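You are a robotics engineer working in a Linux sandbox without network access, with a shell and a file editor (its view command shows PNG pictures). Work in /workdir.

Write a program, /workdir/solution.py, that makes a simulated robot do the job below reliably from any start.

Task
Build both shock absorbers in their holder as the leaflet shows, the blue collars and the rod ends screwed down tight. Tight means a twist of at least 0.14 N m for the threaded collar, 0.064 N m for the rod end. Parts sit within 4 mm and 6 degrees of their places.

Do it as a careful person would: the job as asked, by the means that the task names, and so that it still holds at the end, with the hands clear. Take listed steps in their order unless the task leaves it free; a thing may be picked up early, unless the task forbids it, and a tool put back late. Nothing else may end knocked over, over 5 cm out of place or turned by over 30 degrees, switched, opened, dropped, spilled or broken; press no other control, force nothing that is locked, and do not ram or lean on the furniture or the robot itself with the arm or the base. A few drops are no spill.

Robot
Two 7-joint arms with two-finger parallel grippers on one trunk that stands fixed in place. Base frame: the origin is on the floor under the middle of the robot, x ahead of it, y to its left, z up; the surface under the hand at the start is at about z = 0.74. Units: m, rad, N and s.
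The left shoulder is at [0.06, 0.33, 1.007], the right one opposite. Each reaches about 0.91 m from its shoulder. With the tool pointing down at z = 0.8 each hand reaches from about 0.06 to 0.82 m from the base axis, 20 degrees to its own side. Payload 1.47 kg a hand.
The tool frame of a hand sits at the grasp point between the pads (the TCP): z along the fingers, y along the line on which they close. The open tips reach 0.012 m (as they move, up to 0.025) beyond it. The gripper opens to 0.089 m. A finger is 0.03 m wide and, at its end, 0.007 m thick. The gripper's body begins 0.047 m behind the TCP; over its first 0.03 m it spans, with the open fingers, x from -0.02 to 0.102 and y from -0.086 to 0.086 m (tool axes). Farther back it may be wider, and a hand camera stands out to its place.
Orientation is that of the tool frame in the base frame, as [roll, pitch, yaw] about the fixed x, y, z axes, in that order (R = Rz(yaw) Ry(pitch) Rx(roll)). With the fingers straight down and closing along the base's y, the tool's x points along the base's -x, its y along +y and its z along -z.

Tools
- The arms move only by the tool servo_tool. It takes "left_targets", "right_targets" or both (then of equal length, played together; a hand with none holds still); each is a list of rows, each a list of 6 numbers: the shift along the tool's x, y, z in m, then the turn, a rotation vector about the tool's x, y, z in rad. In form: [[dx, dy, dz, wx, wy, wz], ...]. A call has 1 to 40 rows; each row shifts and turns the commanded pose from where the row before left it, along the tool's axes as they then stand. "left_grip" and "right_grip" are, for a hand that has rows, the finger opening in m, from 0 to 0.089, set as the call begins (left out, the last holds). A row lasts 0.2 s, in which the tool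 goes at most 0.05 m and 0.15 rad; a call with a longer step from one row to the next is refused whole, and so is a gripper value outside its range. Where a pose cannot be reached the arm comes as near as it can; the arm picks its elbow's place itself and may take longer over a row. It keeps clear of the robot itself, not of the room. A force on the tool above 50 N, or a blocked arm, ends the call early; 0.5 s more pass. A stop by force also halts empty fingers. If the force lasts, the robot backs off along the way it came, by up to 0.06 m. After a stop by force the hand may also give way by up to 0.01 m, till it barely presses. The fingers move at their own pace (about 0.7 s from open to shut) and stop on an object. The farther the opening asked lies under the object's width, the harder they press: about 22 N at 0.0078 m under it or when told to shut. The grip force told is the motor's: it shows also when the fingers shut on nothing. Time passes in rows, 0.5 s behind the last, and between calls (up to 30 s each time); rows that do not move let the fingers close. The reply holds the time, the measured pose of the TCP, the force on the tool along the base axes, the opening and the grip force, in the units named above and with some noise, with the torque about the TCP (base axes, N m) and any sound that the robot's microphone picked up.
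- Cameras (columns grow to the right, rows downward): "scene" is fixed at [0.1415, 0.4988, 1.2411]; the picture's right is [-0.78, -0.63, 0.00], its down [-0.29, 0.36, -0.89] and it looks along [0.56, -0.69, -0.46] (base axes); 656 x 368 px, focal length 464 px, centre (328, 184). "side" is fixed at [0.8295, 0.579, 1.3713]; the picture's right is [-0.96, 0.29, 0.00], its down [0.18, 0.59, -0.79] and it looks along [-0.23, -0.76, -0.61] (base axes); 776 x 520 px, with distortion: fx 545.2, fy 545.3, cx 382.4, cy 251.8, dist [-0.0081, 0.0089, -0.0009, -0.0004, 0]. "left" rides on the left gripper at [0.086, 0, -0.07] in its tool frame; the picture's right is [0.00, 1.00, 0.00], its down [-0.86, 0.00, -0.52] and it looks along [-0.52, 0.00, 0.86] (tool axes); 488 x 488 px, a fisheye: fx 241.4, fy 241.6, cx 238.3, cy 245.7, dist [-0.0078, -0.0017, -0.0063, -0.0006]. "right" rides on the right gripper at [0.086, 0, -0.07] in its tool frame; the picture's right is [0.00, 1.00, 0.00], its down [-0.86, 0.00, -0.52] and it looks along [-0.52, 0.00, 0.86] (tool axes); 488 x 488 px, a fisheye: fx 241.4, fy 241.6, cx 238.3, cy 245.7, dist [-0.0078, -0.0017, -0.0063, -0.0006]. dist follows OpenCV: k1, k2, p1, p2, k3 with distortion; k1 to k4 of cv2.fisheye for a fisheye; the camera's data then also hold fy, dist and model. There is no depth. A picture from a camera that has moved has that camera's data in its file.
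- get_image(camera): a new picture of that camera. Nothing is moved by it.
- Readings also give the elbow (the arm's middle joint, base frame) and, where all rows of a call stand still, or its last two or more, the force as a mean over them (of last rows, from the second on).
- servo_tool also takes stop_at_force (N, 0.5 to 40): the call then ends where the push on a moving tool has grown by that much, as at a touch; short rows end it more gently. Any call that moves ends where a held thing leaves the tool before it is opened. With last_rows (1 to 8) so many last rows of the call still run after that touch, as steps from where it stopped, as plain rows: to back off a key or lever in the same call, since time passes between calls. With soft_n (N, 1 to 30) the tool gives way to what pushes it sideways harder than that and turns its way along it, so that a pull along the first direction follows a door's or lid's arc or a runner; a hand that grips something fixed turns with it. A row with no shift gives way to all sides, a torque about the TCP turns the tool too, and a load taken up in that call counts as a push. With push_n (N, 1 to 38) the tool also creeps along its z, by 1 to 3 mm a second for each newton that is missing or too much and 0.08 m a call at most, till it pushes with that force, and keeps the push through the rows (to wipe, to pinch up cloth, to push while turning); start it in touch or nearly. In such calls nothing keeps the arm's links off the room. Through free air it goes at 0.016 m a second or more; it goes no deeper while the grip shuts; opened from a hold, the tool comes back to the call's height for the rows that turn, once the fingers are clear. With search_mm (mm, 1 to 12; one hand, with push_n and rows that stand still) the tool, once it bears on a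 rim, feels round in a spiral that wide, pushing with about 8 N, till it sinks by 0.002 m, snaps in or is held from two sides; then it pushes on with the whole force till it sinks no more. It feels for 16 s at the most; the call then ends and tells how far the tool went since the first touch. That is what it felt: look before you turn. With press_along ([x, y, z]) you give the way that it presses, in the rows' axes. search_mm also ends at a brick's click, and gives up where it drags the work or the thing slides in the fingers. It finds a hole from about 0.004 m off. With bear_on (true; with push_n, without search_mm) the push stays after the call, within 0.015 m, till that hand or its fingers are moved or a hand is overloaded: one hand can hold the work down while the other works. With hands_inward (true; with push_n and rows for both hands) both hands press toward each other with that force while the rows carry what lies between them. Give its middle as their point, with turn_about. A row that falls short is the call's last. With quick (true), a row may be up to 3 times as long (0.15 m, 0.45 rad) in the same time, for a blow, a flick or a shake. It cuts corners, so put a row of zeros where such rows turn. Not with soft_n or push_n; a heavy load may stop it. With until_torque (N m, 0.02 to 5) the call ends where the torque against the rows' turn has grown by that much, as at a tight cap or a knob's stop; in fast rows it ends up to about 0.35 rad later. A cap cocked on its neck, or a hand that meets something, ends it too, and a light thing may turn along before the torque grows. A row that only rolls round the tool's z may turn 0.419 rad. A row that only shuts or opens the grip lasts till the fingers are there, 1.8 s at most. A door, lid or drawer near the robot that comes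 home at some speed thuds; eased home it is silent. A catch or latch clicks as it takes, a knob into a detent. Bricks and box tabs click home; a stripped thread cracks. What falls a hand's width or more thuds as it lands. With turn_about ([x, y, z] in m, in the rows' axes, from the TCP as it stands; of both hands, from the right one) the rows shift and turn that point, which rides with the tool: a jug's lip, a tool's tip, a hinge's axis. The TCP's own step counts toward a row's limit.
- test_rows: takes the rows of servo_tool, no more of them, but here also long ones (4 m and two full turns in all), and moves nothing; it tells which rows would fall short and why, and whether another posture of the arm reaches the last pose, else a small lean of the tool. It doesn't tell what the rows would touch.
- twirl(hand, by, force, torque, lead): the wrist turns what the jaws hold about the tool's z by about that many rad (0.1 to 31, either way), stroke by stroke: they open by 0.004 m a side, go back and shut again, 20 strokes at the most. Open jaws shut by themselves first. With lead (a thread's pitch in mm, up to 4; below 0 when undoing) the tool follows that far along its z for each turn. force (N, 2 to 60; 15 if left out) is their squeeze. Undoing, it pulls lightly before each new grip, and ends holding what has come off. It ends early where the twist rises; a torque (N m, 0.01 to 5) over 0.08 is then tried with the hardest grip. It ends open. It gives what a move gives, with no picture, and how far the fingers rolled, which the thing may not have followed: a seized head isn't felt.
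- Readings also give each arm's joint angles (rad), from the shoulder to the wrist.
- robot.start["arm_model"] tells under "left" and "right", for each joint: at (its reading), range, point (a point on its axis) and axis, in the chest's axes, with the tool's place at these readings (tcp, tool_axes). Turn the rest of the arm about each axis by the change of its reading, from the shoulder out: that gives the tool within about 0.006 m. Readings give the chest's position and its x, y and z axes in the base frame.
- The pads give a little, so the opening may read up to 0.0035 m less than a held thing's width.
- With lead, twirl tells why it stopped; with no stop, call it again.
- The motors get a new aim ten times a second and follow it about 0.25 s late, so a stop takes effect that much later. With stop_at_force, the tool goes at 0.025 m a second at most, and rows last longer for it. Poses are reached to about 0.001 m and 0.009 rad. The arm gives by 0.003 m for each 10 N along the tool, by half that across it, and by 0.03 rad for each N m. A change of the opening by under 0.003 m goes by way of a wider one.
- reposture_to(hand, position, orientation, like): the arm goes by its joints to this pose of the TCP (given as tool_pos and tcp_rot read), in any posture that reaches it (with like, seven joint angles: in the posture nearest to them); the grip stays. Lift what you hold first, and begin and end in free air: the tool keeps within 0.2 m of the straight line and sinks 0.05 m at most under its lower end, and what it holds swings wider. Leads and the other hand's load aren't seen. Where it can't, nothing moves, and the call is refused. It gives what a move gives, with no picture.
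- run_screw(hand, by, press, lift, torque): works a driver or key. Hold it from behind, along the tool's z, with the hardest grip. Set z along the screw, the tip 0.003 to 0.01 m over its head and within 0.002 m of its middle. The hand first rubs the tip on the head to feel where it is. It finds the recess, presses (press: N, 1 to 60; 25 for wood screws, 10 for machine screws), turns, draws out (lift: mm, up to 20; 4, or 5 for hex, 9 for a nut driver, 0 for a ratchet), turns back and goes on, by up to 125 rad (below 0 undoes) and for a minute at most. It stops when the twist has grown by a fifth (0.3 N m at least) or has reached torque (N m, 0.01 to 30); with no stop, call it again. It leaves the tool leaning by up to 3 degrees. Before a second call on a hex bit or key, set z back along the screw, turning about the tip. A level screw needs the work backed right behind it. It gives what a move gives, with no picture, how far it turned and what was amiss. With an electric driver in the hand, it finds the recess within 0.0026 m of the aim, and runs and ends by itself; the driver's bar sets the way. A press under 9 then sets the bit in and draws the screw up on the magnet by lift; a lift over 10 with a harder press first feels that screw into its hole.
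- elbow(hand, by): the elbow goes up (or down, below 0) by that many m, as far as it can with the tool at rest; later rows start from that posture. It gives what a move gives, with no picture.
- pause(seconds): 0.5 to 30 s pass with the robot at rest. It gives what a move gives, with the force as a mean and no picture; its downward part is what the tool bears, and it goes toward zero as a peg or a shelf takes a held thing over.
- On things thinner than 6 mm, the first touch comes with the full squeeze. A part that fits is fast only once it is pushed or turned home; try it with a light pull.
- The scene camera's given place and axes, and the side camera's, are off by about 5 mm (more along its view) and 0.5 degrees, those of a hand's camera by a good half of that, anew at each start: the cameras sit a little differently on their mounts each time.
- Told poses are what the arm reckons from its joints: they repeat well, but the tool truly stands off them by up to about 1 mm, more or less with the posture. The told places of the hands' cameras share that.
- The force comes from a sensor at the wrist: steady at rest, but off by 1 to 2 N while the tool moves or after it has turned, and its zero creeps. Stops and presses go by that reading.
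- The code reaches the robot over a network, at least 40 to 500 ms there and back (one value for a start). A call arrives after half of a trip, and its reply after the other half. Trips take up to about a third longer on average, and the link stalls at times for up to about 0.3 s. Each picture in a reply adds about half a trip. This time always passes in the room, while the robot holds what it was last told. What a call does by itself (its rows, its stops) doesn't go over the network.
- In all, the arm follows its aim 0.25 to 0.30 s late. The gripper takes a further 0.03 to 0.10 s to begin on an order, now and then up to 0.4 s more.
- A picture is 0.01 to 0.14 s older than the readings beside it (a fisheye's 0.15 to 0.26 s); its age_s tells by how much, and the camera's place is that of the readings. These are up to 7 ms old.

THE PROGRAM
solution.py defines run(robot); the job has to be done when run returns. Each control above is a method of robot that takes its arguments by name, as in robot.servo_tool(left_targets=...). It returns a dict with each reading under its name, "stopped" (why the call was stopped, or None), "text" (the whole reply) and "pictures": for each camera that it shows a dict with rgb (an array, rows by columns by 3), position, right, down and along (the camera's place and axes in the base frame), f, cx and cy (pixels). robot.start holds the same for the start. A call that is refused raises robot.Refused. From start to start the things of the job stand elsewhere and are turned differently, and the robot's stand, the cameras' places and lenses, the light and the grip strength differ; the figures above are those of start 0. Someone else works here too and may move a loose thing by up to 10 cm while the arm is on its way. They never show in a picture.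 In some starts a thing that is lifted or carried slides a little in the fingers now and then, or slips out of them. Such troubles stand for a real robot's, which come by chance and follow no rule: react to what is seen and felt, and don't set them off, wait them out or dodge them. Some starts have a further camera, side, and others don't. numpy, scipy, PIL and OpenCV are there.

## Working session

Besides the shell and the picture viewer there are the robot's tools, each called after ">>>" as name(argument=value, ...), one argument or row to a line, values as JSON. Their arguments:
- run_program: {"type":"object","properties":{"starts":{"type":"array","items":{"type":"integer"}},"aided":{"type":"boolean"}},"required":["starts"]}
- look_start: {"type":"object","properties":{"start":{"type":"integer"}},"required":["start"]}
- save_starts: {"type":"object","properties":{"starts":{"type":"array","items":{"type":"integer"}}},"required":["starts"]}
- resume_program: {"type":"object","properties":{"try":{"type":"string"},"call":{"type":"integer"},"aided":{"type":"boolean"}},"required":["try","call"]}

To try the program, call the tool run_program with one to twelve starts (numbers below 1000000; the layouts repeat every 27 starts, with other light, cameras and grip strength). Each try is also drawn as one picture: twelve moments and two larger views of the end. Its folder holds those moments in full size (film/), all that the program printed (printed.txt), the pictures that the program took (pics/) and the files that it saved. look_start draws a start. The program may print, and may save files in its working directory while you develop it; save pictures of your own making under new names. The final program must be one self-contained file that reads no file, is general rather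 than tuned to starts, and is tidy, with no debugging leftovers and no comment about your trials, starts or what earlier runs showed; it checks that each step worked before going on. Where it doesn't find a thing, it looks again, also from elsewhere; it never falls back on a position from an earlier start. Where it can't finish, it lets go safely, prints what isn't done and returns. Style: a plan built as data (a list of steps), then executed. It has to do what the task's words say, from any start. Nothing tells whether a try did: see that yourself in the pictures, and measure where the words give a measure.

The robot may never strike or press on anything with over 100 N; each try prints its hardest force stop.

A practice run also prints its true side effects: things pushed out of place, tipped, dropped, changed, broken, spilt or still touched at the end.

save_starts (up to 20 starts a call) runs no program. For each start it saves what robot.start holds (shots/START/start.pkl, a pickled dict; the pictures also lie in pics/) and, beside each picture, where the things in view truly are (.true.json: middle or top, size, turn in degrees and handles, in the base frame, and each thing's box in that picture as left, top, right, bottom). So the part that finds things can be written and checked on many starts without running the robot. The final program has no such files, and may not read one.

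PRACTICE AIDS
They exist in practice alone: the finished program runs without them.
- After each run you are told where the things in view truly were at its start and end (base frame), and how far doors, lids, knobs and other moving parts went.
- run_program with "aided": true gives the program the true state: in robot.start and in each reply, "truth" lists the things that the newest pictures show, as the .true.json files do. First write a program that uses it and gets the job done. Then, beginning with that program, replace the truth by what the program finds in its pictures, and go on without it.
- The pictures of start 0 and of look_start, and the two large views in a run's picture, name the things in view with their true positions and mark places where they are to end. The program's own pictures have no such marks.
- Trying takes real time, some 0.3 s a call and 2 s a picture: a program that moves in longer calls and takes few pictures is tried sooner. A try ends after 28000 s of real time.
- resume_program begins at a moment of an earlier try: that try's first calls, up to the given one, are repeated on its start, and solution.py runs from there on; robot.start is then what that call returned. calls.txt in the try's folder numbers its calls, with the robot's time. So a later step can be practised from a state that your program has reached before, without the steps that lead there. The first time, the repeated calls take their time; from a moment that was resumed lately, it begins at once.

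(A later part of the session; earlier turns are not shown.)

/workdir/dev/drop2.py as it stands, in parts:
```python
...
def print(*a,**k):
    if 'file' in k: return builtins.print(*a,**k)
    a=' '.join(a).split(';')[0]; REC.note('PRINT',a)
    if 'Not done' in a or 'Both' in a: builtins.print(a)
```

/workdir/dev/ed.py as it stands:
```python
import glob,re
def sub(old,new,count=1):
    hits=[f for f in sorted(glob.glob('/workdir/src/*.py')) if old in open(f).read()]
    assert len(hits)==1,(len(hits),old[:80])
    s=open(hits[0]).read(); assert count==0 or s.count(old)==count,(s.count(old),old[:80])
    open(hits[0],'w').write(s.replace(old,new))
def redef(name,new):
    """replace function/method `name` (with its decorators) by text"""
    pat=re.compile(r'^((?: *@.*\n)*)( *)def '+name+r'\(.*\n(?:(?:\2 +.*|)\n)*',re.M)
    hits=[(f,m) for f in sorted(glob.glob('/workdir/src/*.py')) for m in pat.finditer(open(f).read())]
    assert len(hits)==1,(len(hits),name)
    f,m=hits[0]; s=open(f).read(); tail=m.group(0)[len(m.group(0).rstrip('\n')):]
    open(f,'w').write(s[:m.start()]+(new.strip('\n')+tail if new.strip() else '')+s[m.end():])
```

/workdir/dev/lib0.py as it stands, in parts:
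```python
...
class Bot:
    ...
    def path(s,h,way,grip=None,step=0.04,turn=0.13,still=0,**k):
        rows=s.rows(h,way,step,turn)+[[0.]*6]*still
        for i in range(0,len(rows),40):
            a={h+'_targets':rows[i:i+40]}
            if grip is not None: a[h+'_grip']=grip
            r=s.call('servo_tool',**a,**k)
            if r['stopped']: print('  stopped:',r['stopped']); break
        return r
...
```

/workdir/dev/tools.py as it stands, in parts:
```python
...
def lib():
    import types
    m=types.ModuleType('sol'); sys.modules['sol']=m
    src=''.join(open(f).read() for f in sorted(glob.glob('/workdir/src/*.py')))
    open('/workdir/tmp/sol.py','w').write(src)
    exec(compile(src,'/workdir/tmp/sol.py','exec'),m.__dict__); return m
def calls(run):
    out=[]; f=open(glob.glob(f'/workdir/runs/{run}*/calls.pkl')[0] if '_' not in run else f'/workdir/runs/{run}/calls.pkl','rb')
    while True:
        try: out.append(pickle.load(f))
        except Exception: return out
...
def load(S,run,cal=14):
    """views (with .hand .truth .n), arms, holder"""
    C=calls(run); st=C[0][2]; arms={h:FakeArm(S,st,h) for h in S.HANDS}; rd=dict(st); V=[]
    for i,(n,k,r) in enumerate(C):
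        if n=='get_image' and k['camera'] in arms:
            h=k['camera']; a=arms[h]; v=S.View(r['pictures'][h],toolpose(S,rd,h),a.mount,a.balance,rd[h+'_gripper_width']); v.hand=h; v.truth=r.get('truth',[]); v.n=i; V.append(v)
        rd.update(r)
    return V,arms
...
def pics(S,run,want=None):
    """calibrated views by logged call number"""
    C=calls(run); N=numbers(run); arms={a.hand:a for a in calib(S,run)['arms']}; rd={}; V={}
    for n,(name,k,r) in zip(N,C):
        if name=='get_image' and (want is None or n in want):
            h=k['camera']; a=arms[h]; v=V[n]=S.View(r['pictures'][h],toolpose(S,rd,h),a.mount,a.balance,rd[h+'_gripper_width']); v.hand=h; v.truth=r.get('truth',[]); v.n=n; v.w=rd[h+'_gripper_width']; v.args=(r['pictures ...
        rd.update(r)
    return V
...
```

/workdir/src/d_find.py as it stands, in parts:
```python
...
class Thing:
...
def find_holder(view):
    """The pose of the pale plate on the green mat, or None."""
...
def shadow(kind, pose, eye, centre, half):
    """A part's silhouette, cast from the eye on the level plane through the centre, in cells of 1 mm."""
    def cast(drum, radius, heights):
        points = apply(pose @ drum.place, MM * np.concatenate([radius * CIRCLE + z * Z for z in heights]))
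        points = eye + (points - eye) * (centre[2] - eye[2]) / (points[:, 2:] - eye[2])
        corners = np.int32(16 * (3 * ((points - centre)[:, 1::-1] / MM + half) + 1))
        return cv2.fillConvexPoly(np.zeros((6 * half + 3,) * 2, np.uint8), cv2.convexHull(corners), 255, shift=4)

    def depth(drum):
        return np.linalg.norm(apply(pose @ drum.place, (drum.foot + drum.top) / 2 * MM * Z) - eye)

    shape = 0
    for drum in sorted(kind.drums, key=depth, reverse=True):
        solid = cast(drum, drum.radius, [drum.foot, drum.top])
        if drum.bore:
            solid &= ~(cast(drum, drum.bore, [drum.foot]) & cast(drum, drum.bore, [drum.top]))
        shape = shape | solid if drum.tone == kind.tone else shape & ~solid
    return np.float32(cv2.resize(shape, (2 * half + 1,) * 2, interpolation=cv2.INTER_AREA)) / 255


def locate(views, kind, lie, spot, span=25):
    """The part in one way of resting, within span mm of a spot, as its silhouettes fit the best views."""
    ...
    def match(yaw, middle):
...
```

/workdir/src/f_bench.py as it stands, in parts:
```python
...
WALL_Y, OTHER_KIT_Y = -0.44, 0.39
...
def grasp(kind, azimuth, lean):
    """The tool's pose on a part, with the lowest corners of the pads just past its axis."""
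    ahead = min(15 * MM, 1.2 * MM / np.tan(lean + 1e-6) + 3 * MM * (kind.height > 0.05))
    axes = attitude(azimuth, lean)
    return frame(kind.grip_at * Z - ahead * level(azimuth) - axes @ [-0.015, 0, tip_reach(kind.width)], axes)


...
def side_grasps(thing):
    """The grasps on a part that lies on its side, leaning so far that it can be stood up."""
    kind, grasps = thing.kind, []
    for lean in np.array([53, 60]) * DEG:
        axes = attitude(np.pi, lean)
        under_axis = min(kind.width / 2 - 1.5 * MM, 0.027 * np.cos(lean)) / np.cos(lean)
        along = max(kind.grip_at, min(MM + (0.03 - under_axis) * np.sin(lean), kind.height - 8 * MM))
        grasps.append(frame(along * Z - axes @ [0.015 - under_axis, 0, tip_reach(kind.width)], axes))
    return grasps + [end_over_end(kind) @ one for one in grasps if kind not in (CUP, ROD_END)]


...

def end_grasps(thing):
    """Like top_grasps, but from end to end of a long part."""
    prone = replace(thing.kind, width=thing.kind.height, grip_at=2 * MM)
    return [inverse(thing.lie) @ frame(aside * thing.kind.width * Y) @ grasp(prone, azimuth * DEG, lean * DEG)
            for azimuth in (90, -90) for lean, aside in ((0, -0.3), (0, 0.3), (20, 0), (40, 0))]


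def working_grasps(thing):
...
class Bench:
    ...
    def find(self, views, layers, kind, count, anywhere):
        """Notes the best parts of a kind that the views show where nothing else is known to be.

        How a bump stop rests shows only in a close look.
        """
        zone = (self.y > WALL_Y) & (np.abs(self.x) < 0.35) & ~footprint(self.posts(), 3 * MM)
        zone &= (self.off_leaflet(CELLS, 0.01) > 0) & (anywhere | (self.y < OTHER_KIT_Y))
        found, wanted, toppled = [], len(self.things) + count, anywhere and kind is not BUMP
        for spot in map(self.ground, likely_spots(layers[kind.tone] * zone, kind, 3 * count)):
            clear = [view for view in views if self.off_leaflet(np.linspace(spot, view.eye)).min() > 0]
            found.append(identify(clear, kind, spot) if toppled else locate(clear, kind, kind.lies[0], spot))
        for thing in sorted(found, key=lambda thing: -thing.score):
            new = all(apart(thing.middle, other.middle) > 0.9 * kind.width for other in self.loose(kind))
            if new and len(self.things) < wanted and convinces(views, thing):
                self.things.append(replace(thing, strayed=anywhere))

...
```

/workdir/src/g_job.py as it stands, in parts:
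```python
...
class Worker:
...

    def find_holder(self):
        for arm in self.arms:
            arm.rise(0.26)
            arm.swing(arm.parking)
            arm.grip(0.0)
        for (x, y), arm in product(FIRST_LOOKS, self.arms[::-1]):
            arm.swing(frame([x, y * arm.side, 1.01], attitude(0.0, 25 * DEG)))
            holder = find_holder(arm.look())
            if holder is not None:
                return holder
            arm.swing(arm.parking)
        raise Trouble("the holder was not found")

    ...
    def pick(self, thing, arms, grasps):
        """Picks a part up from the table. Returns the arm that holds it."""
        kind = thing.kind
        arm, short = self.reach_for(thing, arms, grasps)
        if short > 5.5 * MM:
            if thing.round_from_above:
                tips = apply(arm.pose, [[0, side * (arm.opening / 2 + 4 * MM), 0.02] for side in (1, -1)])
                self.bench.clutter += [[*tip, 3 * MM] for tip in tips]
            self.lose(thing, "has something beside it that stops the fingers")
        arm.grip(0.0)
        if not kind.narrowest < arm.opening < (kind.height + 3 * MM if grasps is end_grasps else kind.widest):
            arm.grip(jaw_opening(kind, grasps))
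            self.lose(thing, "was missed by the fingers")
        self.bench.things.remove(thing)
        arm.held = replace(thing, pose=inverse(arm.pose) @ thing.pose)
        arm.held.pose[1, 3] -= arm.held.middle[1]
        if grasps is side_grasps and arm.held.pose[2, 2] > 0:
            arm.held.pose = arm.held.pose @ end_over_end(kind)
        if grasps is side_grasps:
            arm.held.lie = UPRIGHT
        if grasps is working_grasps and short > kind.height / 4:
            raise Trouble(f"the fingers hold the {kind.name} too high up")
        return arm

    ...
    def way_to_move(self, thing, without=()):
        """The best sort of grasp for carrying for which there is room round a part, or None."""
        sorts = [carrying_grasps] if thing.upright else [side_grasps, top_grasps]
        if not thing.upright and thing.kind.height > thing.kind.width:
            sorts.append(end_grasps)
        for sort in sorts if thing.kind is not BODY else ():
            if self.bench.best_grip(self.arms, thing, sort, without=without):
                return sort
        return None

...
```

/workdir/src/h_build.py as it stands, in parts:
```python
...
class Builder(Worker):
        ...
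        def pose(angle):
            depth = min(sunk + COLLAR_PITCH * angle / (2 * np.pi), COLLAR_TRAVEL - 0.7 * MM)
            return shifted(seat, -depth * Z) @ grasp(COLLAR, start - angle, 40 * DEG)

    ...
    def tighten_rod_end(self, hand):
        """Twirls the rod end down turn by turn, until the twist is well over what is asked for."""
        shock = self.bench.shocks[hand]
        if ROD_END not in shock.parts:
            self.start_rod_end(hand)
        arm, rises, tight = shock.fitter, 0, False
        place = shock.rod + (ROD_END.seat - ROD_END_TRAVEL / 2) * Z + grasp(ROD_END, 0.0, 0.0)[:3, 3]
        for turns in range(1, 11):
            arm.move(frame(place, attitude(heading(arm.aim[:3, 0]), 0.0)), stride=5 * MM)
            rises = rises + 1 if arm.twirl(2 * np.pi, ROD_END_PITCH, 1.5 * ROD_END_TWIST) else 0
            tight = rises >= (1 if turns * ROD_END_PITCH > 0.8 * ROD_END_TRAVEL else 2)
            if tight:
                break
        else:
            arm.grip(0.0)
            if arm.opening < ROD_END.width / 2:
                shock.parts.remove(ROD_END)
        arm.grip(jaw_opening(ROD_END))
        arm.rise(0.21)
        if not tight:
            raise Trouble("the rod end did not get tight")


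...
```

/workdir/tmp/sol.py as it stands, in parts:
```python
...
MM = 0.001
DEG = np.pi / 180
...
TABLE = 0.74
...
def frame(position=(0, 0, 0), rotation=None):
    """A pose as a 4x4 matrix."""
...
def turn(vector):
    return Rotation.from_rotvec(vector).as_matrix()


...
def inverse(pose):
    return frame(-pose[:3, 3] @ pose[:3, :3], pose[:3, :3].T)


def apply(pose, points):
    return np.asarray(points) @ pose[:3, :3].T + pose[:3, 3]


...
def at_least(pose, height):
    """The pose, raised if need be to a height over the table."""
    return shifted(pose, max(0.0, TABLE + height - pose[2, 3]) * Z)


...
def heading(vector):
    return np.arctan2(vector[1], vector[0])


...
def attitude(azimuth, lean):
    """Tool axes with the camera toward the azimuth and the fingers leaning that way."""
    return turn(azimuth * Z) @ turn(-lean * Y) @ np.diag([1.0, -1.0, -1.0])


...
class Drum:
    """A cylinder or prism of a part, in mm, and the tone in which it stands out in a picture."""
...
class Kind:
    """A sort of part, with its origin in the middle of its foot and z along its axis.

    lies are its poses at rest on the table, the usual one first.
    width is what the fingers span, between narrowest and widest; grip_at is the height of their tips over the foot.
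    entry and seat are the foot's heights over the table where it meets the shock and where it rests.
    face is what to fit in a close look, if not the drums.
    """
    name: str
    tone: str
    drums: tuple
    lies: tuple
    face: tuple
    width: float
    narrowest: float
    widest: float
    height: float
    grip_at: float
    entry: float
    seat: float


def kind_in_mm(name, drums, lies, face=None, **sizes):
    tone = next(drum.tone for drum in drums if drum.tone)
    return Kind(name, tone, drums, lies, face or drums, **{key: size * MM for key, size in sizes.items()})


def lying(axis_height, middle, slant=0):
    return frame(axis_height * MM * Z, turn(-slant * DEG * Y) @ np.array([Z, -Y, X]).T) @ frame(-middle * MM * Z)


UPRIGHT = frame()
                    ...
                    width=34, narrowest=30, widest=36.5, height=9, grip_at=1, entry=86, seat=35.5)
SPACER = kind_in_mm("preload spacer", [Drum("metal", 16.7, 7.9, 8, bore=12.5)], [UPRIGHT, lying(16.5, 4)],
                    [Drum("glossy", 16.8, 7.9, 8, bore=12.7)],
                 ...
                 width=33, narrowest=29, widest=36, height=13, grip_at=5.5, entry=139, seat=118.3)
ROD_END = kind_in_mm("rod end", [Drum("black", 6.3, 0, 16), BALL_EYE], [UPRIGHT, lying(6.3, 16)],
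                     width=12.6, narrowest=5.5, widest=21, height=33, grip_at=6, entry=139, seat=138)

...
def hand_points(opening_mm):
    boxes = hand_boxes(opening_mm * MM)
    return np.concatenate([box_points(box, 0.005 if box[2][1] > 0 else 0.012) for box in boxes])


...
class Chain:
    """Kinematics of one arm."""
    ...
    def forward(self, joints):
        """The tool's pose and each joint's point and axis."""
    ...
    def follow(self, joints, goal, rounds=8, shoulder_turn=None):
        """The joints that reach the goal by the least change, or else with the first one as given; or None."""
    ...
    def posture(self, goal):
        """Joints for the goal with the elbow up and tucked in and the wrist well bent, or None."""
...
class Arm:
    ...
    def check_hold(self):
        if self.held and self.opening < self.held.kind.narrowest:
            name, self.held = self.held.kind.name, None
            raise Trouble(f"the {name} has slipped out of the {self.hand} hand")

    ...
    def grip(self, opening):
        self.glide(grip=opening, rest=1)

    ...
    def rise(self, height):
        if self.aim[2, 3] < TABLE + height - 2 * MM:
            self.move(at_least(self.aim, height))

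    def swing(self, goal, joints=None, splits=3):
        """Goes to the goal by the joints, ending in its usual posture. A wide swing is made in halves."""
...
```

```bash
cd /workdir && grep -B4 -A3 "forearm" runs/032_start150/calls.log | cut -c1-330; cat > tmp/t.py <<'EOF'
from tools import *
S=lib(); globals().update({k:v for k,v in vars(S).items() if not k.startswith('__')})
H=pickle.load(open('tmp/holders.pkl','rb'))
for run in ('032_start157','032_start150'):
    C=calls(run); c=Chain(C[0][2],'right'); rd={}
    for n,k,r in C[:60]:
        if r.get('stopped') and 'blocked' in r['stopped']:
            for q in (rd['right_joint angles'],r['right_joint angles'],k['like']):
                p,pts,ax=c.forward(np.array(q)); print(run[-3:],np.round(q,2),'elbow',pts[3].round(3),'bulge',(pts[3]-0.075*ax[3]).round(3),'wall',H[int(run[-3:])%27][1]-0.44)
        rd.update(r)
for n in range(27):
    st=pickle.load(open(f'shots/{n}/start.pkl','rb')); c=Chain(st,'right'); q=np.array(st['right_joint angles']); g=c.posture(frame([0.38,-0.36,1.02],attitude(0.,0.)))
    y=[(lambda p,pts,ax:(pts[3]-0.075*ax[3])[1]-0.055-(H[n][1]-0.44))(*c.forward(x)) for x in np.linspace(q,g,20)]
    print(n,H[n][1],q[[0,1,2]].round(2),np.round([y[0],min(y),y[-1]],3),end=' | ' if n%2==0 else '\n')
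EOF
./py tmp/t.py
```

```text
# ===== look over the bench (after call 0)
1 t3.7 repos l  p[380.2,360.3,1020.2] az0.0 l0.1 F[0.0,0.5,0.4] T[-0.11,0.01,0.01] w88.8/0.0
2 t5.2 servo l n=1 grip=0.0 p[380.1,360.1,1019.8] az-0.1 l0.1 F[-0.2,0.5,0.2] T[-0.09,0.0,0.01] w0.0/22.4
3 t8.2 repos r  p[462.0,-280.0,1016.0] az129.3 l3.1 F[-0.4,0.5,0.0] T[-0.09,-0.06,-0.01] w88.8/0.1 stopped=stopped (right hand): the arm was blocked (forearm on something outside); the commanded pose is now the measured one stops so far=1 stopped (right hand)=the arm was blocked (forearm on something outside); the commanded pose
# PRINT look over the bench: the right arm was stopped: stopped (right hand): the arm was blocked (forearm on something outside)
4 t9.4 servo l n=1 grip=0.012 p[380.1,360.1,1019.8] az-0.1 l0.1 F[-0.3,0.5,0.2] T[-0.1,-0.03,0.0] w12.0/0.1 stops so far=1
5 t10.4 repos l  p[380.1,360.1,1019.8] az-0.1 l0.1 F[-0.3,0.5,0.2] T[-0.09,-0.04,0.0] w12.0/0.1 stops so far=1
6 t11.5 servo l n=1 grip=0.0 p[380.1,360.1,1019.8] az-0.1 l0.1 F[-0.3,0.4,0.3] T[-0.08,-0.04,-0.01] w0.0/23.0 stops so far=1
157 [ 1.31 -0.18 -0.95  2.06 -0.16  1.2  -2.72] elbow [ 0.095 -0.364  1.301] bulge [ 0.122 -0.433  1.29 ] wall -0.5
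157 [ 1.12 -0.23 -0.82  2.1  -0.14  1.21 -2.34] elbow [ 0.08  -0.376  1.3  ] bulge [ 0.103 -0.447  1.288] wall -0.5
157 [-0.09 -0.54  0.    2.39  0.    1.29 -0.09] elbow [-0.045 -0.32   1.286] bulge [-0.052 -0.395  1.286] wall -0.5
157 [ 1.12 -0.23 -0.82  2.1  -0.14  1.21 -2.35] elbow [ 0.08  -0.376  1.3  ] bulge [ 0.103 -0.447  1.288] wall -0.5
157 [ 1.   -0.22 -0.72  2.12 -0.12  1.21 -2.24] elbow [ 0.075 -0.371  1.302] bulge [ 0.096 -0.442  1.291] wall -0.5
157 [-0.09 -0.54  0.    2.39  0.    1.29 -0.09] elbow [-0.045 -0.32   1.286] bulge [-0.052 -0.395  1.286] wall -0.5
157 [ 1.   -0.22 -0.72  2.12 -0.12  1.21 -2.24] elbow [ 0.075 -0.371  1.302] bulge [ 0.096 -0.442  1.291] wall -0.5
157 [ 0.96 -0.24 -0.67  2.13 -0.11  1.21 -2.04] elbow [ 0.07  -0.372  1.302] bulge [ 0.093 -0.443  1.291] wall -0.5
157 [-0.09 -0.54  0.    2.39  0.    1.29 -0.09] elbow [-0.045 -0.32   1.286] bulge [-0.052 -0.395  1.286] wall -0.5
150 [ 1.01 -0.18 -0.75  2.05 -0.13  1.23 -2.84] elbow [ 0.083 -0.361  1.302] bulge [ 0.102 -0.433  1.293] wall -0.5
150 [ 0.58 -0.26 -0.44  2.15 -0.06  1.24 -2.08] elbow [ 0.046 -0.366  1.302] bulge [ 0.058 -0.439  1.294] wall -0.5
150 [-0.09 -0.54 -0.    2.39 -0.    1.3  -0.09] elbow [-0.045 -0.32   1.285] bulge [-0.052 -0.395  1.285] wall -0.5
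0 -0.11 [-1.05 -0.36  0.85] [0.177 0.1   0.1  ] | 1 -0.06 [ 0.57 -0.36 -0.2 ] [0.008 0.008 0.05 ]
2 -0.11 [-0.99 -0.56  0.73] [0.221 0.1   0.1  ] | 3 -0.06 [-0.83 -0.59  0.73] [0.167 0.05  0.05 ]
4 -0.06 [ 0.35 -0.47 -0.09] [0.008 0.008 0.05 ] | 5 -0.06 [-1.05 -0.37  0.83] [0.127 0.05  0.05 ]
6 -0.16 [ 0.9  -0.72 -0.51] [0.013 0.013 0.15 ] | 7 -0.16 [-1.12 -0.28  0.74] [0.202 0.15  0.15 ]
8 -0.16 [-1.06 -0.32  0.81] [0.213 0.15  0.15 ] | 9 -0.06 [ 0.44 -0.3  -0.3 ] [0.01 0.01 0.05]
10 -0.11 [ 0.61 -0.58 -0.32] [0.013 0.013 0.1  ] | 11 -0.06 [-1.13 -0.61  0.98] [0.2  0.05 0.05]
12 -0.06 [ 0.35 -0.4  -0.04] [0.019 0.019 0.05 ] | 13 -0.06 [ 0.87 -0.27 -0.4 ] [0.012 0.003 0.05 ]
14 -0.06 [ 0.34 -0.44 -0.06] [0.014 0.014 0.05 ] | 15 -0.06 [-1.12 -0.65  0.83] [0.205 0.05  0.05 ]
16 -0.16 [-1.25 -0.48  0.77] [0.263 0.15  0.15 ] | 17 -0.06 [ 0.58 -0.36 -0.2 ] [0.008 0.007 0.05 ]
18 -0.06 [ 0.81 -0.3  -0.36] [0.008 0.003 0.05 ] | 19 -0.06 [-1.09 -0.46  0.88] [0.153 0.05  0.05 ]
20 -0.06 [ 0.36 -0.59  0.06] [0.008 0.008 0.05 ] | 21 -0.11 [ 0.82 -0.52 -0.42] [0.008 0.008 0.1  ]
22 -0.06 [ 0.62 -0.32 -0.21] [0.013 0.011 0.05 ] | 23 -0.06 [ 0.36 -0.45 -0.08] [0.012 0.012 0.05 ]
24 -0.06 [-1.14 -0.69  0.93] [0.219 0.05  0.05 ] | 25 -0.06 [-1.   -0.84  0.78] [0.239 0.05  0.05 ]
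26 -0.06 [ 0.36 -0.45 -0.08] [0.012 0.012 0.05 ] | 
```

View /workdir/runs/032_start157/film.png

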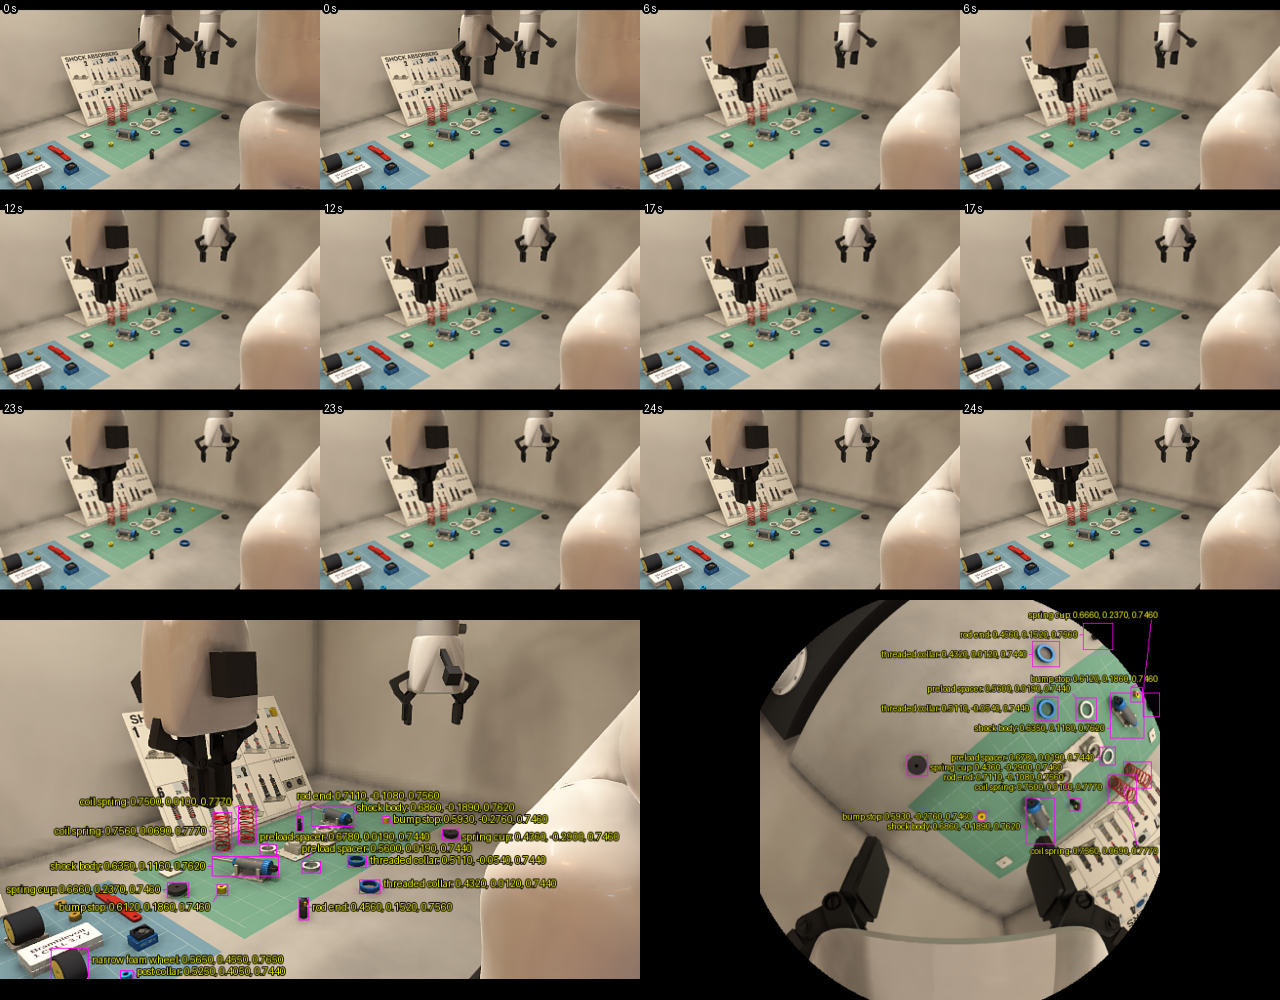

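```bash
cd /workdir && cat > tmp/starts.py <<'EOF'
from tools import *
import os
D=pickle.load(open('tmp/starts.pkl','rb')) if os.path.exists('tmp/starts.pkl') else {}
for f in glob.glob('runs/*/calls.pkl')+glob.glob('shots/*/start.pkl'):
    n=int(f.split('/')[1].split('start')[-1])
    if n in D: continue
    try: st=pickle.load(open(f,'rb')); st=st if isinstance(st,dict) else st[2]
    except Exception: continue
    if st.get('clock',0)==0 and 'arm_model' in st: D[n]={k:v for k,v in st.items() if k not in('pictures','truth','text')}
pickle.dump(D,open('tmp/starts.pkl','wb')); print(len(D))
S=lib(); globals().update({k:v for k,v in vars(S).items() if not k.startswith('__')})
H=pickle.load(open('tmp/holders.pkl','rb')); R={}
for n,st in D.items():
    c=Chain(st,'right'); q=np.array(st['right_joint angles']); wall=H[n%27][1]-0.44
    def gap(x):
        p,pts,ax=c.forward(x); return (pts[3]-0.075*ax[3])[1]-0.055-wall, apply(p,hand_points(89))[:,1].min()-wall, p[2,3]
    park=c.posture(frame([0.38,-0.36,1.02],attitude(0.,0.))); perch=c.posture(frame([0.47,-0.2,1.06],attitude(0.,0.)))
    same=c.posture(at_least(frame(st['right_tool_pos'],attitude(0.,0.)),0.26)); un=q.copy(); un[[0,2,4]]=q[0]+q[2],0,0
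    R.setdefault('pos',[]).append([*st['right_tool_pos'],*st['left_tool_pos'],*q[:3]])
    for name,way in dict(direct=[park],same=[same,park],untwist=[un,park],perch=[perch,park]).items():
        if any(w is None for w in way): print(n,name,'none'); continue
        g=np.array([gap(x) for a,b in zip([q]+way,way) for x in np.linspace(a,b,15)]); R.setdefault(name,[]).append([*g.min(0),g[:,0].min()-min(g[0,0],0.03),g[0,0]])
for k,v in R.items(): print(k,np.min(v,0).round(3),np.max(v,0).round(3) if k=='pos' else '')
EOF
./py tmp/starts.py
```

```text
82
pos [ 0.338 -0.454  0.984  0.355 -0.032  0.984 -1.798 -0.887 -0.969] [ 0.547 -0.157  1.094  0.617  0.68   1.094  1.311  0.035  1.529]
direct [-0.012  0.006  0.984 -0.027  0.007] 
same [-0.004 -0.007  0.984 -0.013  0.007] 
untwist [-0.002 -0.058  0.984 -0.012  0.007] 
perch [0.007 0.019 0.984 0.    0.007] 
```

```bash
cd /workdir && cat > tmp/t.py <<'EOF'
from tools import *
S=lib(); globals().update({k:v for k,v in vars(S).items() if not k.startswith('__')})
D=pickle.load(open('tmp/starts.pkl','rb')); H=pickle.load(open('tmp/holders.pkl','rb'))
print('hand to wall',np.sort([st['right_tool_pos'][1]-H[n%27][1]+0.44 for n,st in D.items()])[:8].round(3), {tuple(np.round(np.abs(st['right_tcp_rot']),1)) for st in D.values()})
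c=Chain(D[0],'right'); g=np.random.default_rng(0); R={}
def gap(x):
    p,pts,ax=c.forward(x); return (pts[3]-0.075*ax[3])[1]-0.055-wall, apply(p,hand_points(89))[:,1].min()-wall, p[2,3]
T={t:c.posture(frame(t,attitude(0.,0.))) for t in [(0.47,-0.2,1.06),(0.55,-0.2,1.06),(0.52,-0.15,1.01),(0.55,-0.1,1.06)]}; T['look']=c.posture(frame([.52,-.15,1.01],attitude(0.,25*DEG)))
for i in range(1500):
    wall=g.choice([-.5,-.55,-.6]); p=frame([g.uniform(.32,.57),g.uniform(wall+.10,-.14),g.uniform(.98,1.1)],attitude(0.,0.))
    q=c.posture(p)
    q=None if q is None else c.follow(q,p,60,g.uniform(-1.9,1.9))
    if q is None: continue
    q[6]+=np.pi*(1 if q[6]<0 else -1)
    if abs(q[6])>2.9 or gap(q)[0]<0.007: continue
    for t,e in T.items():
        G=np.array([gap(x) for x in np.linspace(q,e,15)]); R.setdefault(t,[]).append(G.min(0))
for t,v in R.items(): print(t,len(v),np.min(v,0).round(3),(np.array(v)[:,:2]<0.003).mean(0).round(3))
EOF
./py tmp/t.py
```

```text
hand to wall [0.104 0.113 0.137 0.139 0.145 0.146 0.153 0.154] {(np.float64(3.1), np.float64(0.0), np.float64(3.1))}
(0.47, -0.2, 1.06) 628 [0.008 0.014 0.929] [0. 0.]
(0.55, -0.2, 1.06) 628 [0.008 0.014 0.931] [0. 0.]
(0.52, -0.15, 1.01) 628 [0.008 0.014 0.912] [0. 0.]
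(0.55, -0.1, 1.06) 628 [0.008 0.014 0.934] [0. 0.]
look 628 [0.008 0.007 0.896] [0. 0.]
```

```bash
cd /workdir && awk '/===== start the left rod end/,/===== start the right rod/' runs/032_start151/calls.log | grep -E "DROP|PRINT|FOUND|sight|hold|twirl|axis" | sed -E 's/ F\[.*w([0-9.]+)\/[0-9.]+/ w\1/; s/stops so far.*//' | cut -c1-150 | head -44
```

```text
# sight rod end True [491.2, -116.0, 740.0] z[0.0, 0.0, 1.0] yaw84.8 err[0.2, -0.0, 0.5] true yaw1.0 tilt0
# DROP rod end 0.21 [526.1, -114.5, 880.9] z[0.007, -0.007, 1.0] yaw73.0
# PRINT start the left rod end: the rod end has slipped out of the right hand
# FOUND rod end [502.7, -89.5, 746.3] z[0.383, -0.924, 0.0] yaw0.0 0.67 err[0.0, -3.8, -1.7] true yaw-65.0 tilt84
# sight rod end True [502.7, -89.5, 746.3] z[0.383, -0.924, 0.0] yaw0.0 err[0.0, -3.8, -1.7] true yaw-65.0 tilt84
# sight rod end True [465.3, -60.0, 746.3] z[-1.0, -0.0, 0.0] yaw173.0 err[-3.2, -2.0, -1.7] true yaw180.0 tilt84
# sight rod end False [525.3, -69.3, 740.0] z[-0.0, -0.0, 1.0] yaw-140.2 err[-7.7, -9.3, 8.5] true yaw-1.0 tilt84
# sight rod end False [532.3, -68.2, 740.0] z[0.0, -0.0, 1.0] yaw-115.1 err[-0.7, -8.2, 8.5] true yaw-1.0 tilt84
# sight rod end False [523.2, -60.6, 740.0] z[0.0, -0.0, 1.0] yaw-84.6 err[-9.8, -0.6, 8.5] true yaw-1.0 tilt84
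# sight rod end False [542.0, -62.6, 740.0] z[0.0, -0.0, 1.0] yaw-40.0 err[9.0, -2.6, 8.5] true yaw-1.0 tilt84
# PRINT start the left rod end: the rod end does not keep still
# FOUND rod end [692.1, 353.5, 740.0] z[0.0, 0.0, 1.0] yaw127.5 0.54 err[159.1, 413.5, 8.5] true yaw-1.0 tilt84
# PRINT start the left rod end: the rod end is no longer where it was
# FOUND rod end [517.4, -60.2, 746.3] z[0.999, -0.052, 0.0] yaw0.0 0.73 err[0.9, -1.1, -1.7] true yaw-1.0 tilt84
# sight rod end True [517.4, -60.2, 746.3] z[0.999, -0.052, 0.0] yaw0.0 err[0.9, -1.1, -1.7] true yaw-1.0 tilt84
# sight rod end True [505.4, 0.0, 746.3] z[-1.0, -0.0, -0.0] yaw-67.2 err[-0.1, 0.0, -1.7] true yaw-180.0 tilt84
# sight rod end False [567.3, 24.3, 740.0] z[-0.0, -0.0, 1.0] yaw-149.2 err[10.3, -0.7, 8.5] true yaw75.0 tilt84
# sight rod end False [562.6, 16.2, 740.0] z[-0.0, -0.0, 1.0] yaw-177.4 err[5.6, -8.8, 8.5] true yaw75.0 tilt84
# sight rod end False [559.3, 20.8, 740.0] z[-0.0, 0.0, 1.0] yaw171.6 err[2.3, -4.2, 8.5] true yaw75.0 tilt84
# sight rod end True [557.1, 20.3, 740.0] z[-0.0, 0.0, 1.0] yaw165.3 err[0.1, -4.7, 8.5] true yaw75.0 tilt84
# hold rod end [637.1, -131.9, 893.4] z[0.002, -0.003, 1.0] yaw30.2 err[-1.8, 3.1, 7.9] true yaw-57.0 tilt84
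# axis off [0. 0.]
682 t1341.8 twirl r by=6.2832 lead=1.0 torque=0.096 p[629.7,-117.4,906.1] az-99.5 l0.2 w0.0 stopped=the jaws are shut, and hold nothing 
684 t1344.9 twirl r by=6.2832 lead=1.0 torque=0.096 p[629.3,-118.4,906.0] az-99.5 l0.3 w0.0 stopped=the jaws are shut, and hold nothing 
686 t1348.1 twirl r by=6.2832 lead=1.0 torque=0.096 p[629.2,-118.2,905.9] az-99.5 l0.5 w0.0 stopped=the jaws are shut, and hold nothing 
688 t1351.2 twirl r by=6.2832 lead=1.0 torque=0.096 p[629.3,-118.0,905.9] az-99.5 l0.3 w0.0 stopped=the jaws are shut, and hold nothing 
690 t1354.3 twirl r by=6.2832 lead=1.0 torque=0.096 p[629.2,-118.3,906.9] az-99.5 l0.2 w0.0 stopped=the jaws are shut, and hold nothing 
692 t1357.5 twirl r by=6.2832 lead=1.0 torque=0.096 p[629.3,-118.2,905.6] az-99.5 l0.2 w0.0 stopped=the jaws are shut, and hold nothing 
694 t1360.6 twirl r by=6.2832 lead=1.0 torque=0.096 p[629.1,-117.8,906.2] az-99.5 l0.4 w0.0 stopped=the jaws are shut, and hold nothing 
696 t1363.7 twirl r by=6.2832 lead=1.0 torque=0.096 p[629.0,-117.8,906.2] az-99.5 l0.5 w0.0 stopped=the jaws are shut, and hold nothing 
698 t1366.8 twirl r by=6.2832 lead=1.0 torque=0.096 p[629.4,-118.7,906.1] az-99.5 l0.2 w0.0 stopped=the jaws are shut, and hold nothing 
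700 t1370.0 twirl r by=6.2832 lead=1.0 torque=0.096 p[629.7,-117.3,906.1] az-99.5 l0.2 w0.0 stopped=the jaws are shut, and hold nothing 
# PRINT tighten the left rod end: the rod end did not get tight
# FOUND rod end [639.5, 101.1, 746.3] z[0.334, -0.943, 0.0] yaw0.0 0.66 err[-1.0, -0.4, -1.7] true yaw-70.0 tilt84
# sight rod end True [639.5, 101.1, 746.3] z[0.334, -0.943, 0.0] yaw0.0 err[-1.0, -0.4, -1.7] true yaw-70.0 tilt84
# sight rod end False [548.8, 79.7, 740.0] z[0.0, 0.0, 1.0] yaw-142.5 err[-0.2, -0.3, 0.5] true yaw-6.0 tilt0
# sight rod end True [548.4, 79.6, 740.0] z[-0.0, 0.0, 1.0] yaw-125.2 err[-0.6, -0.4, 0.5] true yaw-6.0 tilt0
# hold rod end [638.2, -132.3, 893.2] z[0.002, 0.001, 1.0] yaw30.3 err[1.2, -1.3, -0.3] true yaw110.0 tilt0
# axis off [0. 0.]
754 t1496.8 twirl r by=6.2832 lead=1.0 torque=0.096 p[629.6,-118.8,905.3] az-99.7 l0.6 w20.1 
756 t1524.2 twirl r by=6.2832 lead=1.0 torque=0.096 p[629.9,-118.7,904.6] az-99.7 l0.2 w20.1 
758 t1551.6 twirl r by=6.2832 lead=1.0 torque=0.096 p[629.2,-119.6,905.2] az-100.3 l0.2 w20.1 
760 t1579.0 twirl r by=6.2832 lead=1.0 torque=0.096 p[629.6,-117.9,904.7] az-100.3 l0.3 w20.1 
762 t1605.4 twirl r by=6.2832 lead=1.0 torque=0.096 p[629.1,-119.1,905.0] az-100.0 l0.3 w20.1 
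```

```bash
cd /workdir && ./py dev/near.py 10 120 "032_start156:preload spacer:60:120:20"; awk '/===== fit the right preload/,0' runs/032_start156/calls.log | grep -E "identify|FOUND" | sed 's/# identify preload spacer//' | tr '\n' ' '
```

```text
 0.20  0.32  0.22  0.24  0.33  0.15  0.21  0.21  0.31  0.18  0.24  0.36  0.19  0.23  0.32  0.21  0.23  0.23  0.19  0.22  0.00  0.23  0.23  0.28  0.26  0.15  0.00  0.21  0.26  0.19  0.14  0.20  0.23  0.20  0.23  0.17  0.25  0.00  0.20  0.19  0.26  0.34 # FOUND preload spacer [544.2, -86.0, 756.5] z[-0.629, 0.777, 0.0] yaw0.0 0.34 err[4.7, -4.8, 0.5] true yaw39.0 tilt90 Traceback (most recent call last):
  File "/workdir/dev/near.py", line 5, in <module>
    run,name,lo,hi,cnt=a.split(':'); run=run.replace('_','_start'); C=calls(run); N=numbers(run); best=[]
                                                                      ~~~~~^^^^^
  File "/workdir/dev/tools.py", line 12, in calls
    out=[]; f=open(glob.glob(f'/workdir/runs/{run}*/calls.pkl')[0] if '_' not in run else f'/workdir/runs/{run}/calls.pkl','rb')
              ~~~~^^^^^^^^^^^^^^^^^^^^^^^^^^^^^^^^^^^^^^^^^^^^^^^^^^^^^^^^^^^^^^^^^^^^^^^^^^^^^^^^^^^^^^^^^^^^^^^^^^^^^^^^^^^^^^
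FileNotFoundError: [Errno 2] No such file or directory: '/workdir/runs/032_startstart156/calls.pkl'
```

View /workdir/tmp/a.png

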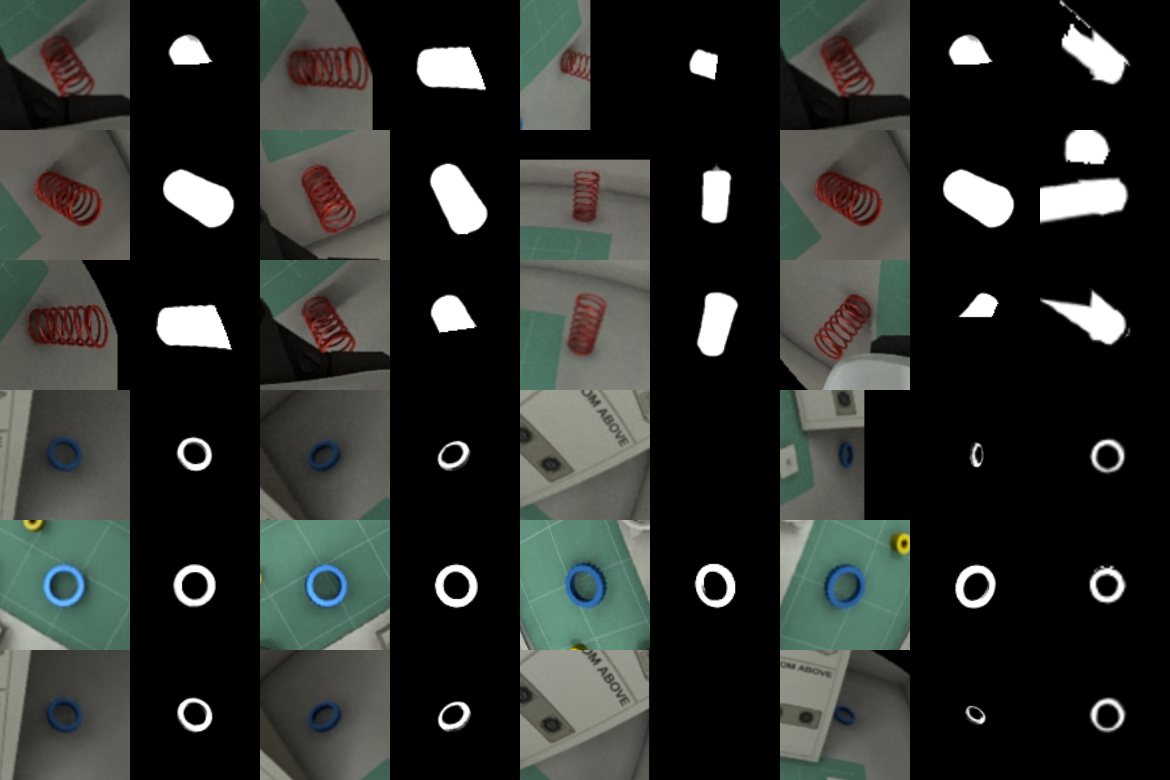

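```bash
cd /workdir && grep -h "FOUND rod end" runs/03*/calls.log | sed 's/.*tilt/tilt/' | sort | uniq -c | tr '\n' ' '; echo; awk '/===== start the left rod end/,/===== start the right rod/' runs/032_start151/calls.log | grep -A13 "sight rod end True \[465.3" | sed -E 's/ T\[[^]]*\]//; s/stops so far.*//; s/ t[0-9.]+//' | cut -c1-130;  awk '/===== start the left rod end/,/===== start the right rod/' runs/032_start151/calls.log | grep -A10 "sight rod end True \[639.5" | sed -E 's/ T\[[^]]*\]//; s/stops so far.*//; s/ t[0-9.]+//' | cut -c1-130 | grep -E "grip|stop_at"; ./py dev/near.py 8 150 "032_156:preload spacer:60:120:8" "032_151:rod end:60:120:8"
```

```text
      7 tilt0       6 tilt84       5 tilt98 
# sight rod end True [465.3, -60.0, 746.3] z[-1.0, -0.0, 0.0] yaw173.0 err[-3.2, -2.0, -1.7] true yaw180.0 tilt84
565 servo l n=1 p[437.4,-60.0,789.9] az-179.9 l37.2 F[-0.6,0.4,-0.2] w31.3/0.0 
566 servo l n=5 stop_at_force=4 p[437.5,-60.1,770.7] az-180.0 l37.2 F[-0.2,0.0,0.0] w31.3/0.1 
567 servo l n=1 grip=0.0 p[437.4,-60.0,770.6] az-180.0 l37.2 F[-0.1,0.1,-0.1] w12.8/27.9 
568 servo l n=3 p[437.4,-60.2,811.1] az-179.9 l37.2 F[0.3,0.1,-0.4] w12.8/27.7 
# reposture_to REFUSED it found no way there; nothing moved
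569 repos l  p[460.7,-57.3,809.0] az-90.5 l44.5 F[0.6,-0.6,-0.6] w12.8/28.2 
570 repos l  p[484.9,-59.8,810.8] az-0.0 l52.7 F[0.7,-0.7,-0.4] w12.8/28.0 
571 servo l n=2 p[485.0,-59.7,793.0] az-0.1 l52.7 F[0.6,-0.5,-0.3] w12.8/28.0 
572 servo l n=16 stop_at_force=3 p[485.4,-60.2,772.0] az-0.1 l52.8 F[0.1,0.0,0.0] w12.8/28.1 stopped=stopped in row 13 (left hand)
573 servo l n=1 grip=0.0248 p[485.4,-60.2,772.0] az-0.1 l52.7 F[0.1,-0.2,-0.2] w25.2/0.1 
574 servo l n=2 p[485.0,-59.8,799.5] az-0.1 l52.7 F[0.0,0.2,-0.3] w25.2/0.1 
575 repos l  p[379.5,360.1,1019.5] az0.1 l0.1 F[-0.2,0.4,0.1] w25.2/0.1 
576 repos r  p[509.2,-59.9,819.4] az-89.9 l0.2 F[-0.8,0.0,-1.1] w25.2/0.0 
724 servo r n=5 stop_at_force=4 p[648.1,76.2,771.0] az-70.6 l29.9 F[-0.4,0.1,0.1] w30.8/0.1 
725 servo r n=1 grip=0.0 p[648.1,76.1,771.0] az-70.6 l29.9 F[-0.2,0.3,0.3] w12.4/28.1 
729 servo r n=16 stop_at_force=3 p[524.7,80.2,765.3] az-0.1 l60.2 F[0.0,0.2,0.4] w12.4/27.9 stopped=stopped in row 16 (right hand)
730 servo r n=1 grip=0.0244 p[524.7,80.2,765.2] az-0.1 l60.2 F[-0.1,0.4,-0.1] w24.0/0.1 
```

View /workdir/tmp/a.png

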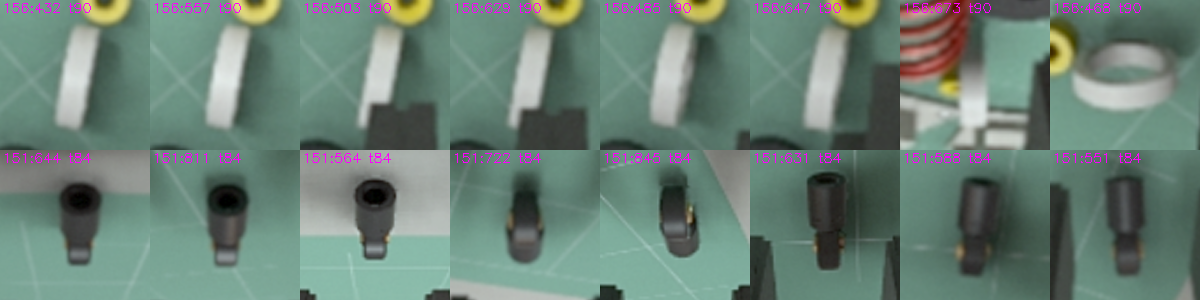

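```bash
cd /workdir && cat > tmp/e.py <<'EOF'
from ed import *
sub('''            arm.rise(0.26)
            arm.swing(arm.parking)
''','''            arm.swing(arm.perch)
            arm.swing(arm.parking)
''')
sub('''    def find_holder(self):
''','''    def find_holder(self):
        """Parks the arms by way of their perches, which draws the elbows in, and looks for the holder."""
''')
sub('[Drum("metal", 16.7, 7.9, 8, bore=12.5)]','[Drum("metal", 16.7, 0, 8, bore=12.5)]')
sub('''        solid = cast(drum, drum.radius, [drum.foot, drum.top])
        if drum.bore:
            solid &= ~(cast(drum, drum.bore, [drum.foot]) & cast(drum, drum.bore, [drum.top]))
''','''        foot = drum.top if drum.tone == "metal" and pose[2, 2] > 0.9 else drum.foot
        solid = cast(drum, drum.radius, [foot, drum.top])
        if drum.bore:
            solid &= ~(cast(drum, drum.bore, [foot]) & cast(drum, drum.bore, [drum.top]))
''')
sub('''through the centre, in cells of 1 mm."""''','''through the centre, in cells of 1 mm.

    Bare metal stands out only where it faces the light from above.
    """''')
sub('[UPRIGHT, lying(6.3, 16)],\n','\n                     [UPRIGHT, lying(6.3, 16, -8), lying(8, 16, 6) @ frame(rotation=turn(90 * DEG * Z))],\n')
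sub('BALL_EYE], \n','BALL_EYE],\n')
sub('axes = attitude(np.pi, lean)','axes = attitude(heading(-thing.lie[2]), lean)')
redef('end_grasps','''
def end_grasps(thing):
    """Like top_grasps, but from end to end."""
    prone = replace(thing.kind, width=thing.kind.height, grip_at=2 * MM)
    return [inverse(thing.lie) @ frame(aside * thing.kind.width * Y) @ grasp(prone, azimuth * DEG, lean * DEG)
            for azimuth in (90, -90) for lean, aside in ((0, -0.3), (0, 0.3), (20, 0), (40, 0), (55, 0))]
''')
sub('''        sorts = [carrying_grasps] if thing.upright else [side_grasps, top_grasps]
        if not thing.upright and thing.kind.height > thing.kind.width:
            sorts.append(end_grasps)
''','''        sorts = [carrying_grasps] if thing.upright else [side_grasps, top_grasps, end_grasps]
''')
sub('''    seat: float

''','''    seat: float

    def spans(self, in_tool):
        """The least and the most that the fingers may span when they hold the part in this pose."""
        end_to_end = abs(in_tool[1, 2]) > 0.9
        return (0.7 * self.height, self.height + 3 * MM) if end_to_end else (self.narrowest, self.widest)

''')
sub('''        if not kind.narrowest < arm.opening < (kind.height + 3 * MM if grasps is end_grasps else kind.widest):''',
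'''        least, most = kind.spans(inverse(arm.pose) @ thing.pose)
        if not least < arm.opening < most:''')
sub('self.opening < self.held.kind.narrowest:','self.opening < min(self.held.kind.spans(self.held.pose)):')
sub('(anywhere | (self.y < OTHER_KIT_Y))','(self.y < OTHER_KIT_Y + 0.06 * anywhere)')
sub('''            if tight:
                break
        else:
            arm.grip(0.0)
''','''            if tight or arm.opening < ROD_END.width / 2:
                break
        if not tight:
            arm.grip(0.0)
''')
EOF
./py tmp/e.py; cat tmp/ident.py | head -30; cat > tmp/re.py <<'EOF'
from tools import *
import re
S=lib(); globals().update({k:v for k,v in vars(S).items() if not k.startswith('__')})
for f in sorted(glob.glob('runs/03[12]*/calls.log')):
    run=f.split('/')[1]; W={}; n=0
    for l in open(f):
        if l[0].isdigit() and 'get_image' in l: n=int(l.split()[0])
        m=re.match(r'# sight rod end \w+ (\[.*?\]) z.*tilt(\d+)',l)
        if m: W[n]=np.array(eval(m[1]))*MM,m[2]
    if not any(t!='0' for _,t in W.values()): continue
    print(run[-3:],end=' ')
    for n,v in pics(S,run,W).items():
        print(W[n][1],[round(100*float(locate([v],ROD_END,l,np.r_[W[n][0][:2],TABLE]).score)) for l in ROD_END.lies],end='; ')
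    print()
EOF
./py tmp/re.py
```

```text
# replays each search after a DROP/slip: identify at the true place
from tools import *
import os,re
S=lib(); globals().update({k:v for k,v in vars(S).items() if not k.startswith('__')})
if not os.path.exists('tmp/searches.pkl'):
    D=[]
    for d in sorted(glob.glob('runs/030*')):
        run=d[5:]; ps=[]
        for l in open(d+'/calls.log'):
            if 'PRINT' in l or 'saf' in l or 'stop_at' in l: ps=[]
            if 'get_image' in l: ps.append(int(l.split()[0]))
            m=re.match(r'# FOUND ([a-z ]+) (\[.*?\])',l)
            if m and len(ps)>3: D.append([run,m[1],np.array(eval(m[2]))*MM,list(ps)])
        V=pics(S,run,sum([x[3] for x in D if x[0]==run],[]))
        for x in D:
            if x[0]==run:
                T=[t for n in x[3] for t in V[n].truth if t['name']==x[1]][::-1]; t=min(T,key=lambda t:round(apart(t['centre'],x[2])/0.07))
                x[2:]=[t,[V[n].args for n in x[3]]]
    pickle.dump(D,open('tmp/searches.pkl','wb'))
for run,name,t,A in pickle.load(open('tmp/searches.pkl','rb')):
    if not any(name.endswith(a) for a in sys.argv[1:]): continue
    k=next(k for k in KINDS if k.name==name); V=[View(*a) for a in A]; c=np.array([*t['centre'][:2],TABLE])
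    sp=likely_spots(top_view(V,0.01)[k.tone]*(apart(CELLS.T,c).T<0.07),k,3)
    th=max([identify(V,k,s) for s in sp],key=lambda t:t.score); s=np.r_[th.middle[:2],TABLE]
    print(run[9:],name[-6:],f'{th.score:.2f}',[round(locate(V,k,l,s).score*100) for l in k.lies] if k is not BODY else round(heading(th.pose[:3,2])/DEG),((th.middle-t['centre'])/MM).round(),round(np.arccos(th.pose[2,2])/DEG),t['tilt'],end='; ')Traceback (most recent call last):
  File "/workdir/tmp/re.py", line 1, in <module>
    from tools import *
  File "/workdir/dev/tools.py", line 1, in <module>
    import sys,pickle,glob,importlib.util
    import re
  File "/workdir/tmp/re.py", line 3, in <module>
    S=lib(); globals().update({k:v for k,v in vars(S).items() if not k.startswith('__')})
NameError: name 'lib' is not defined
```

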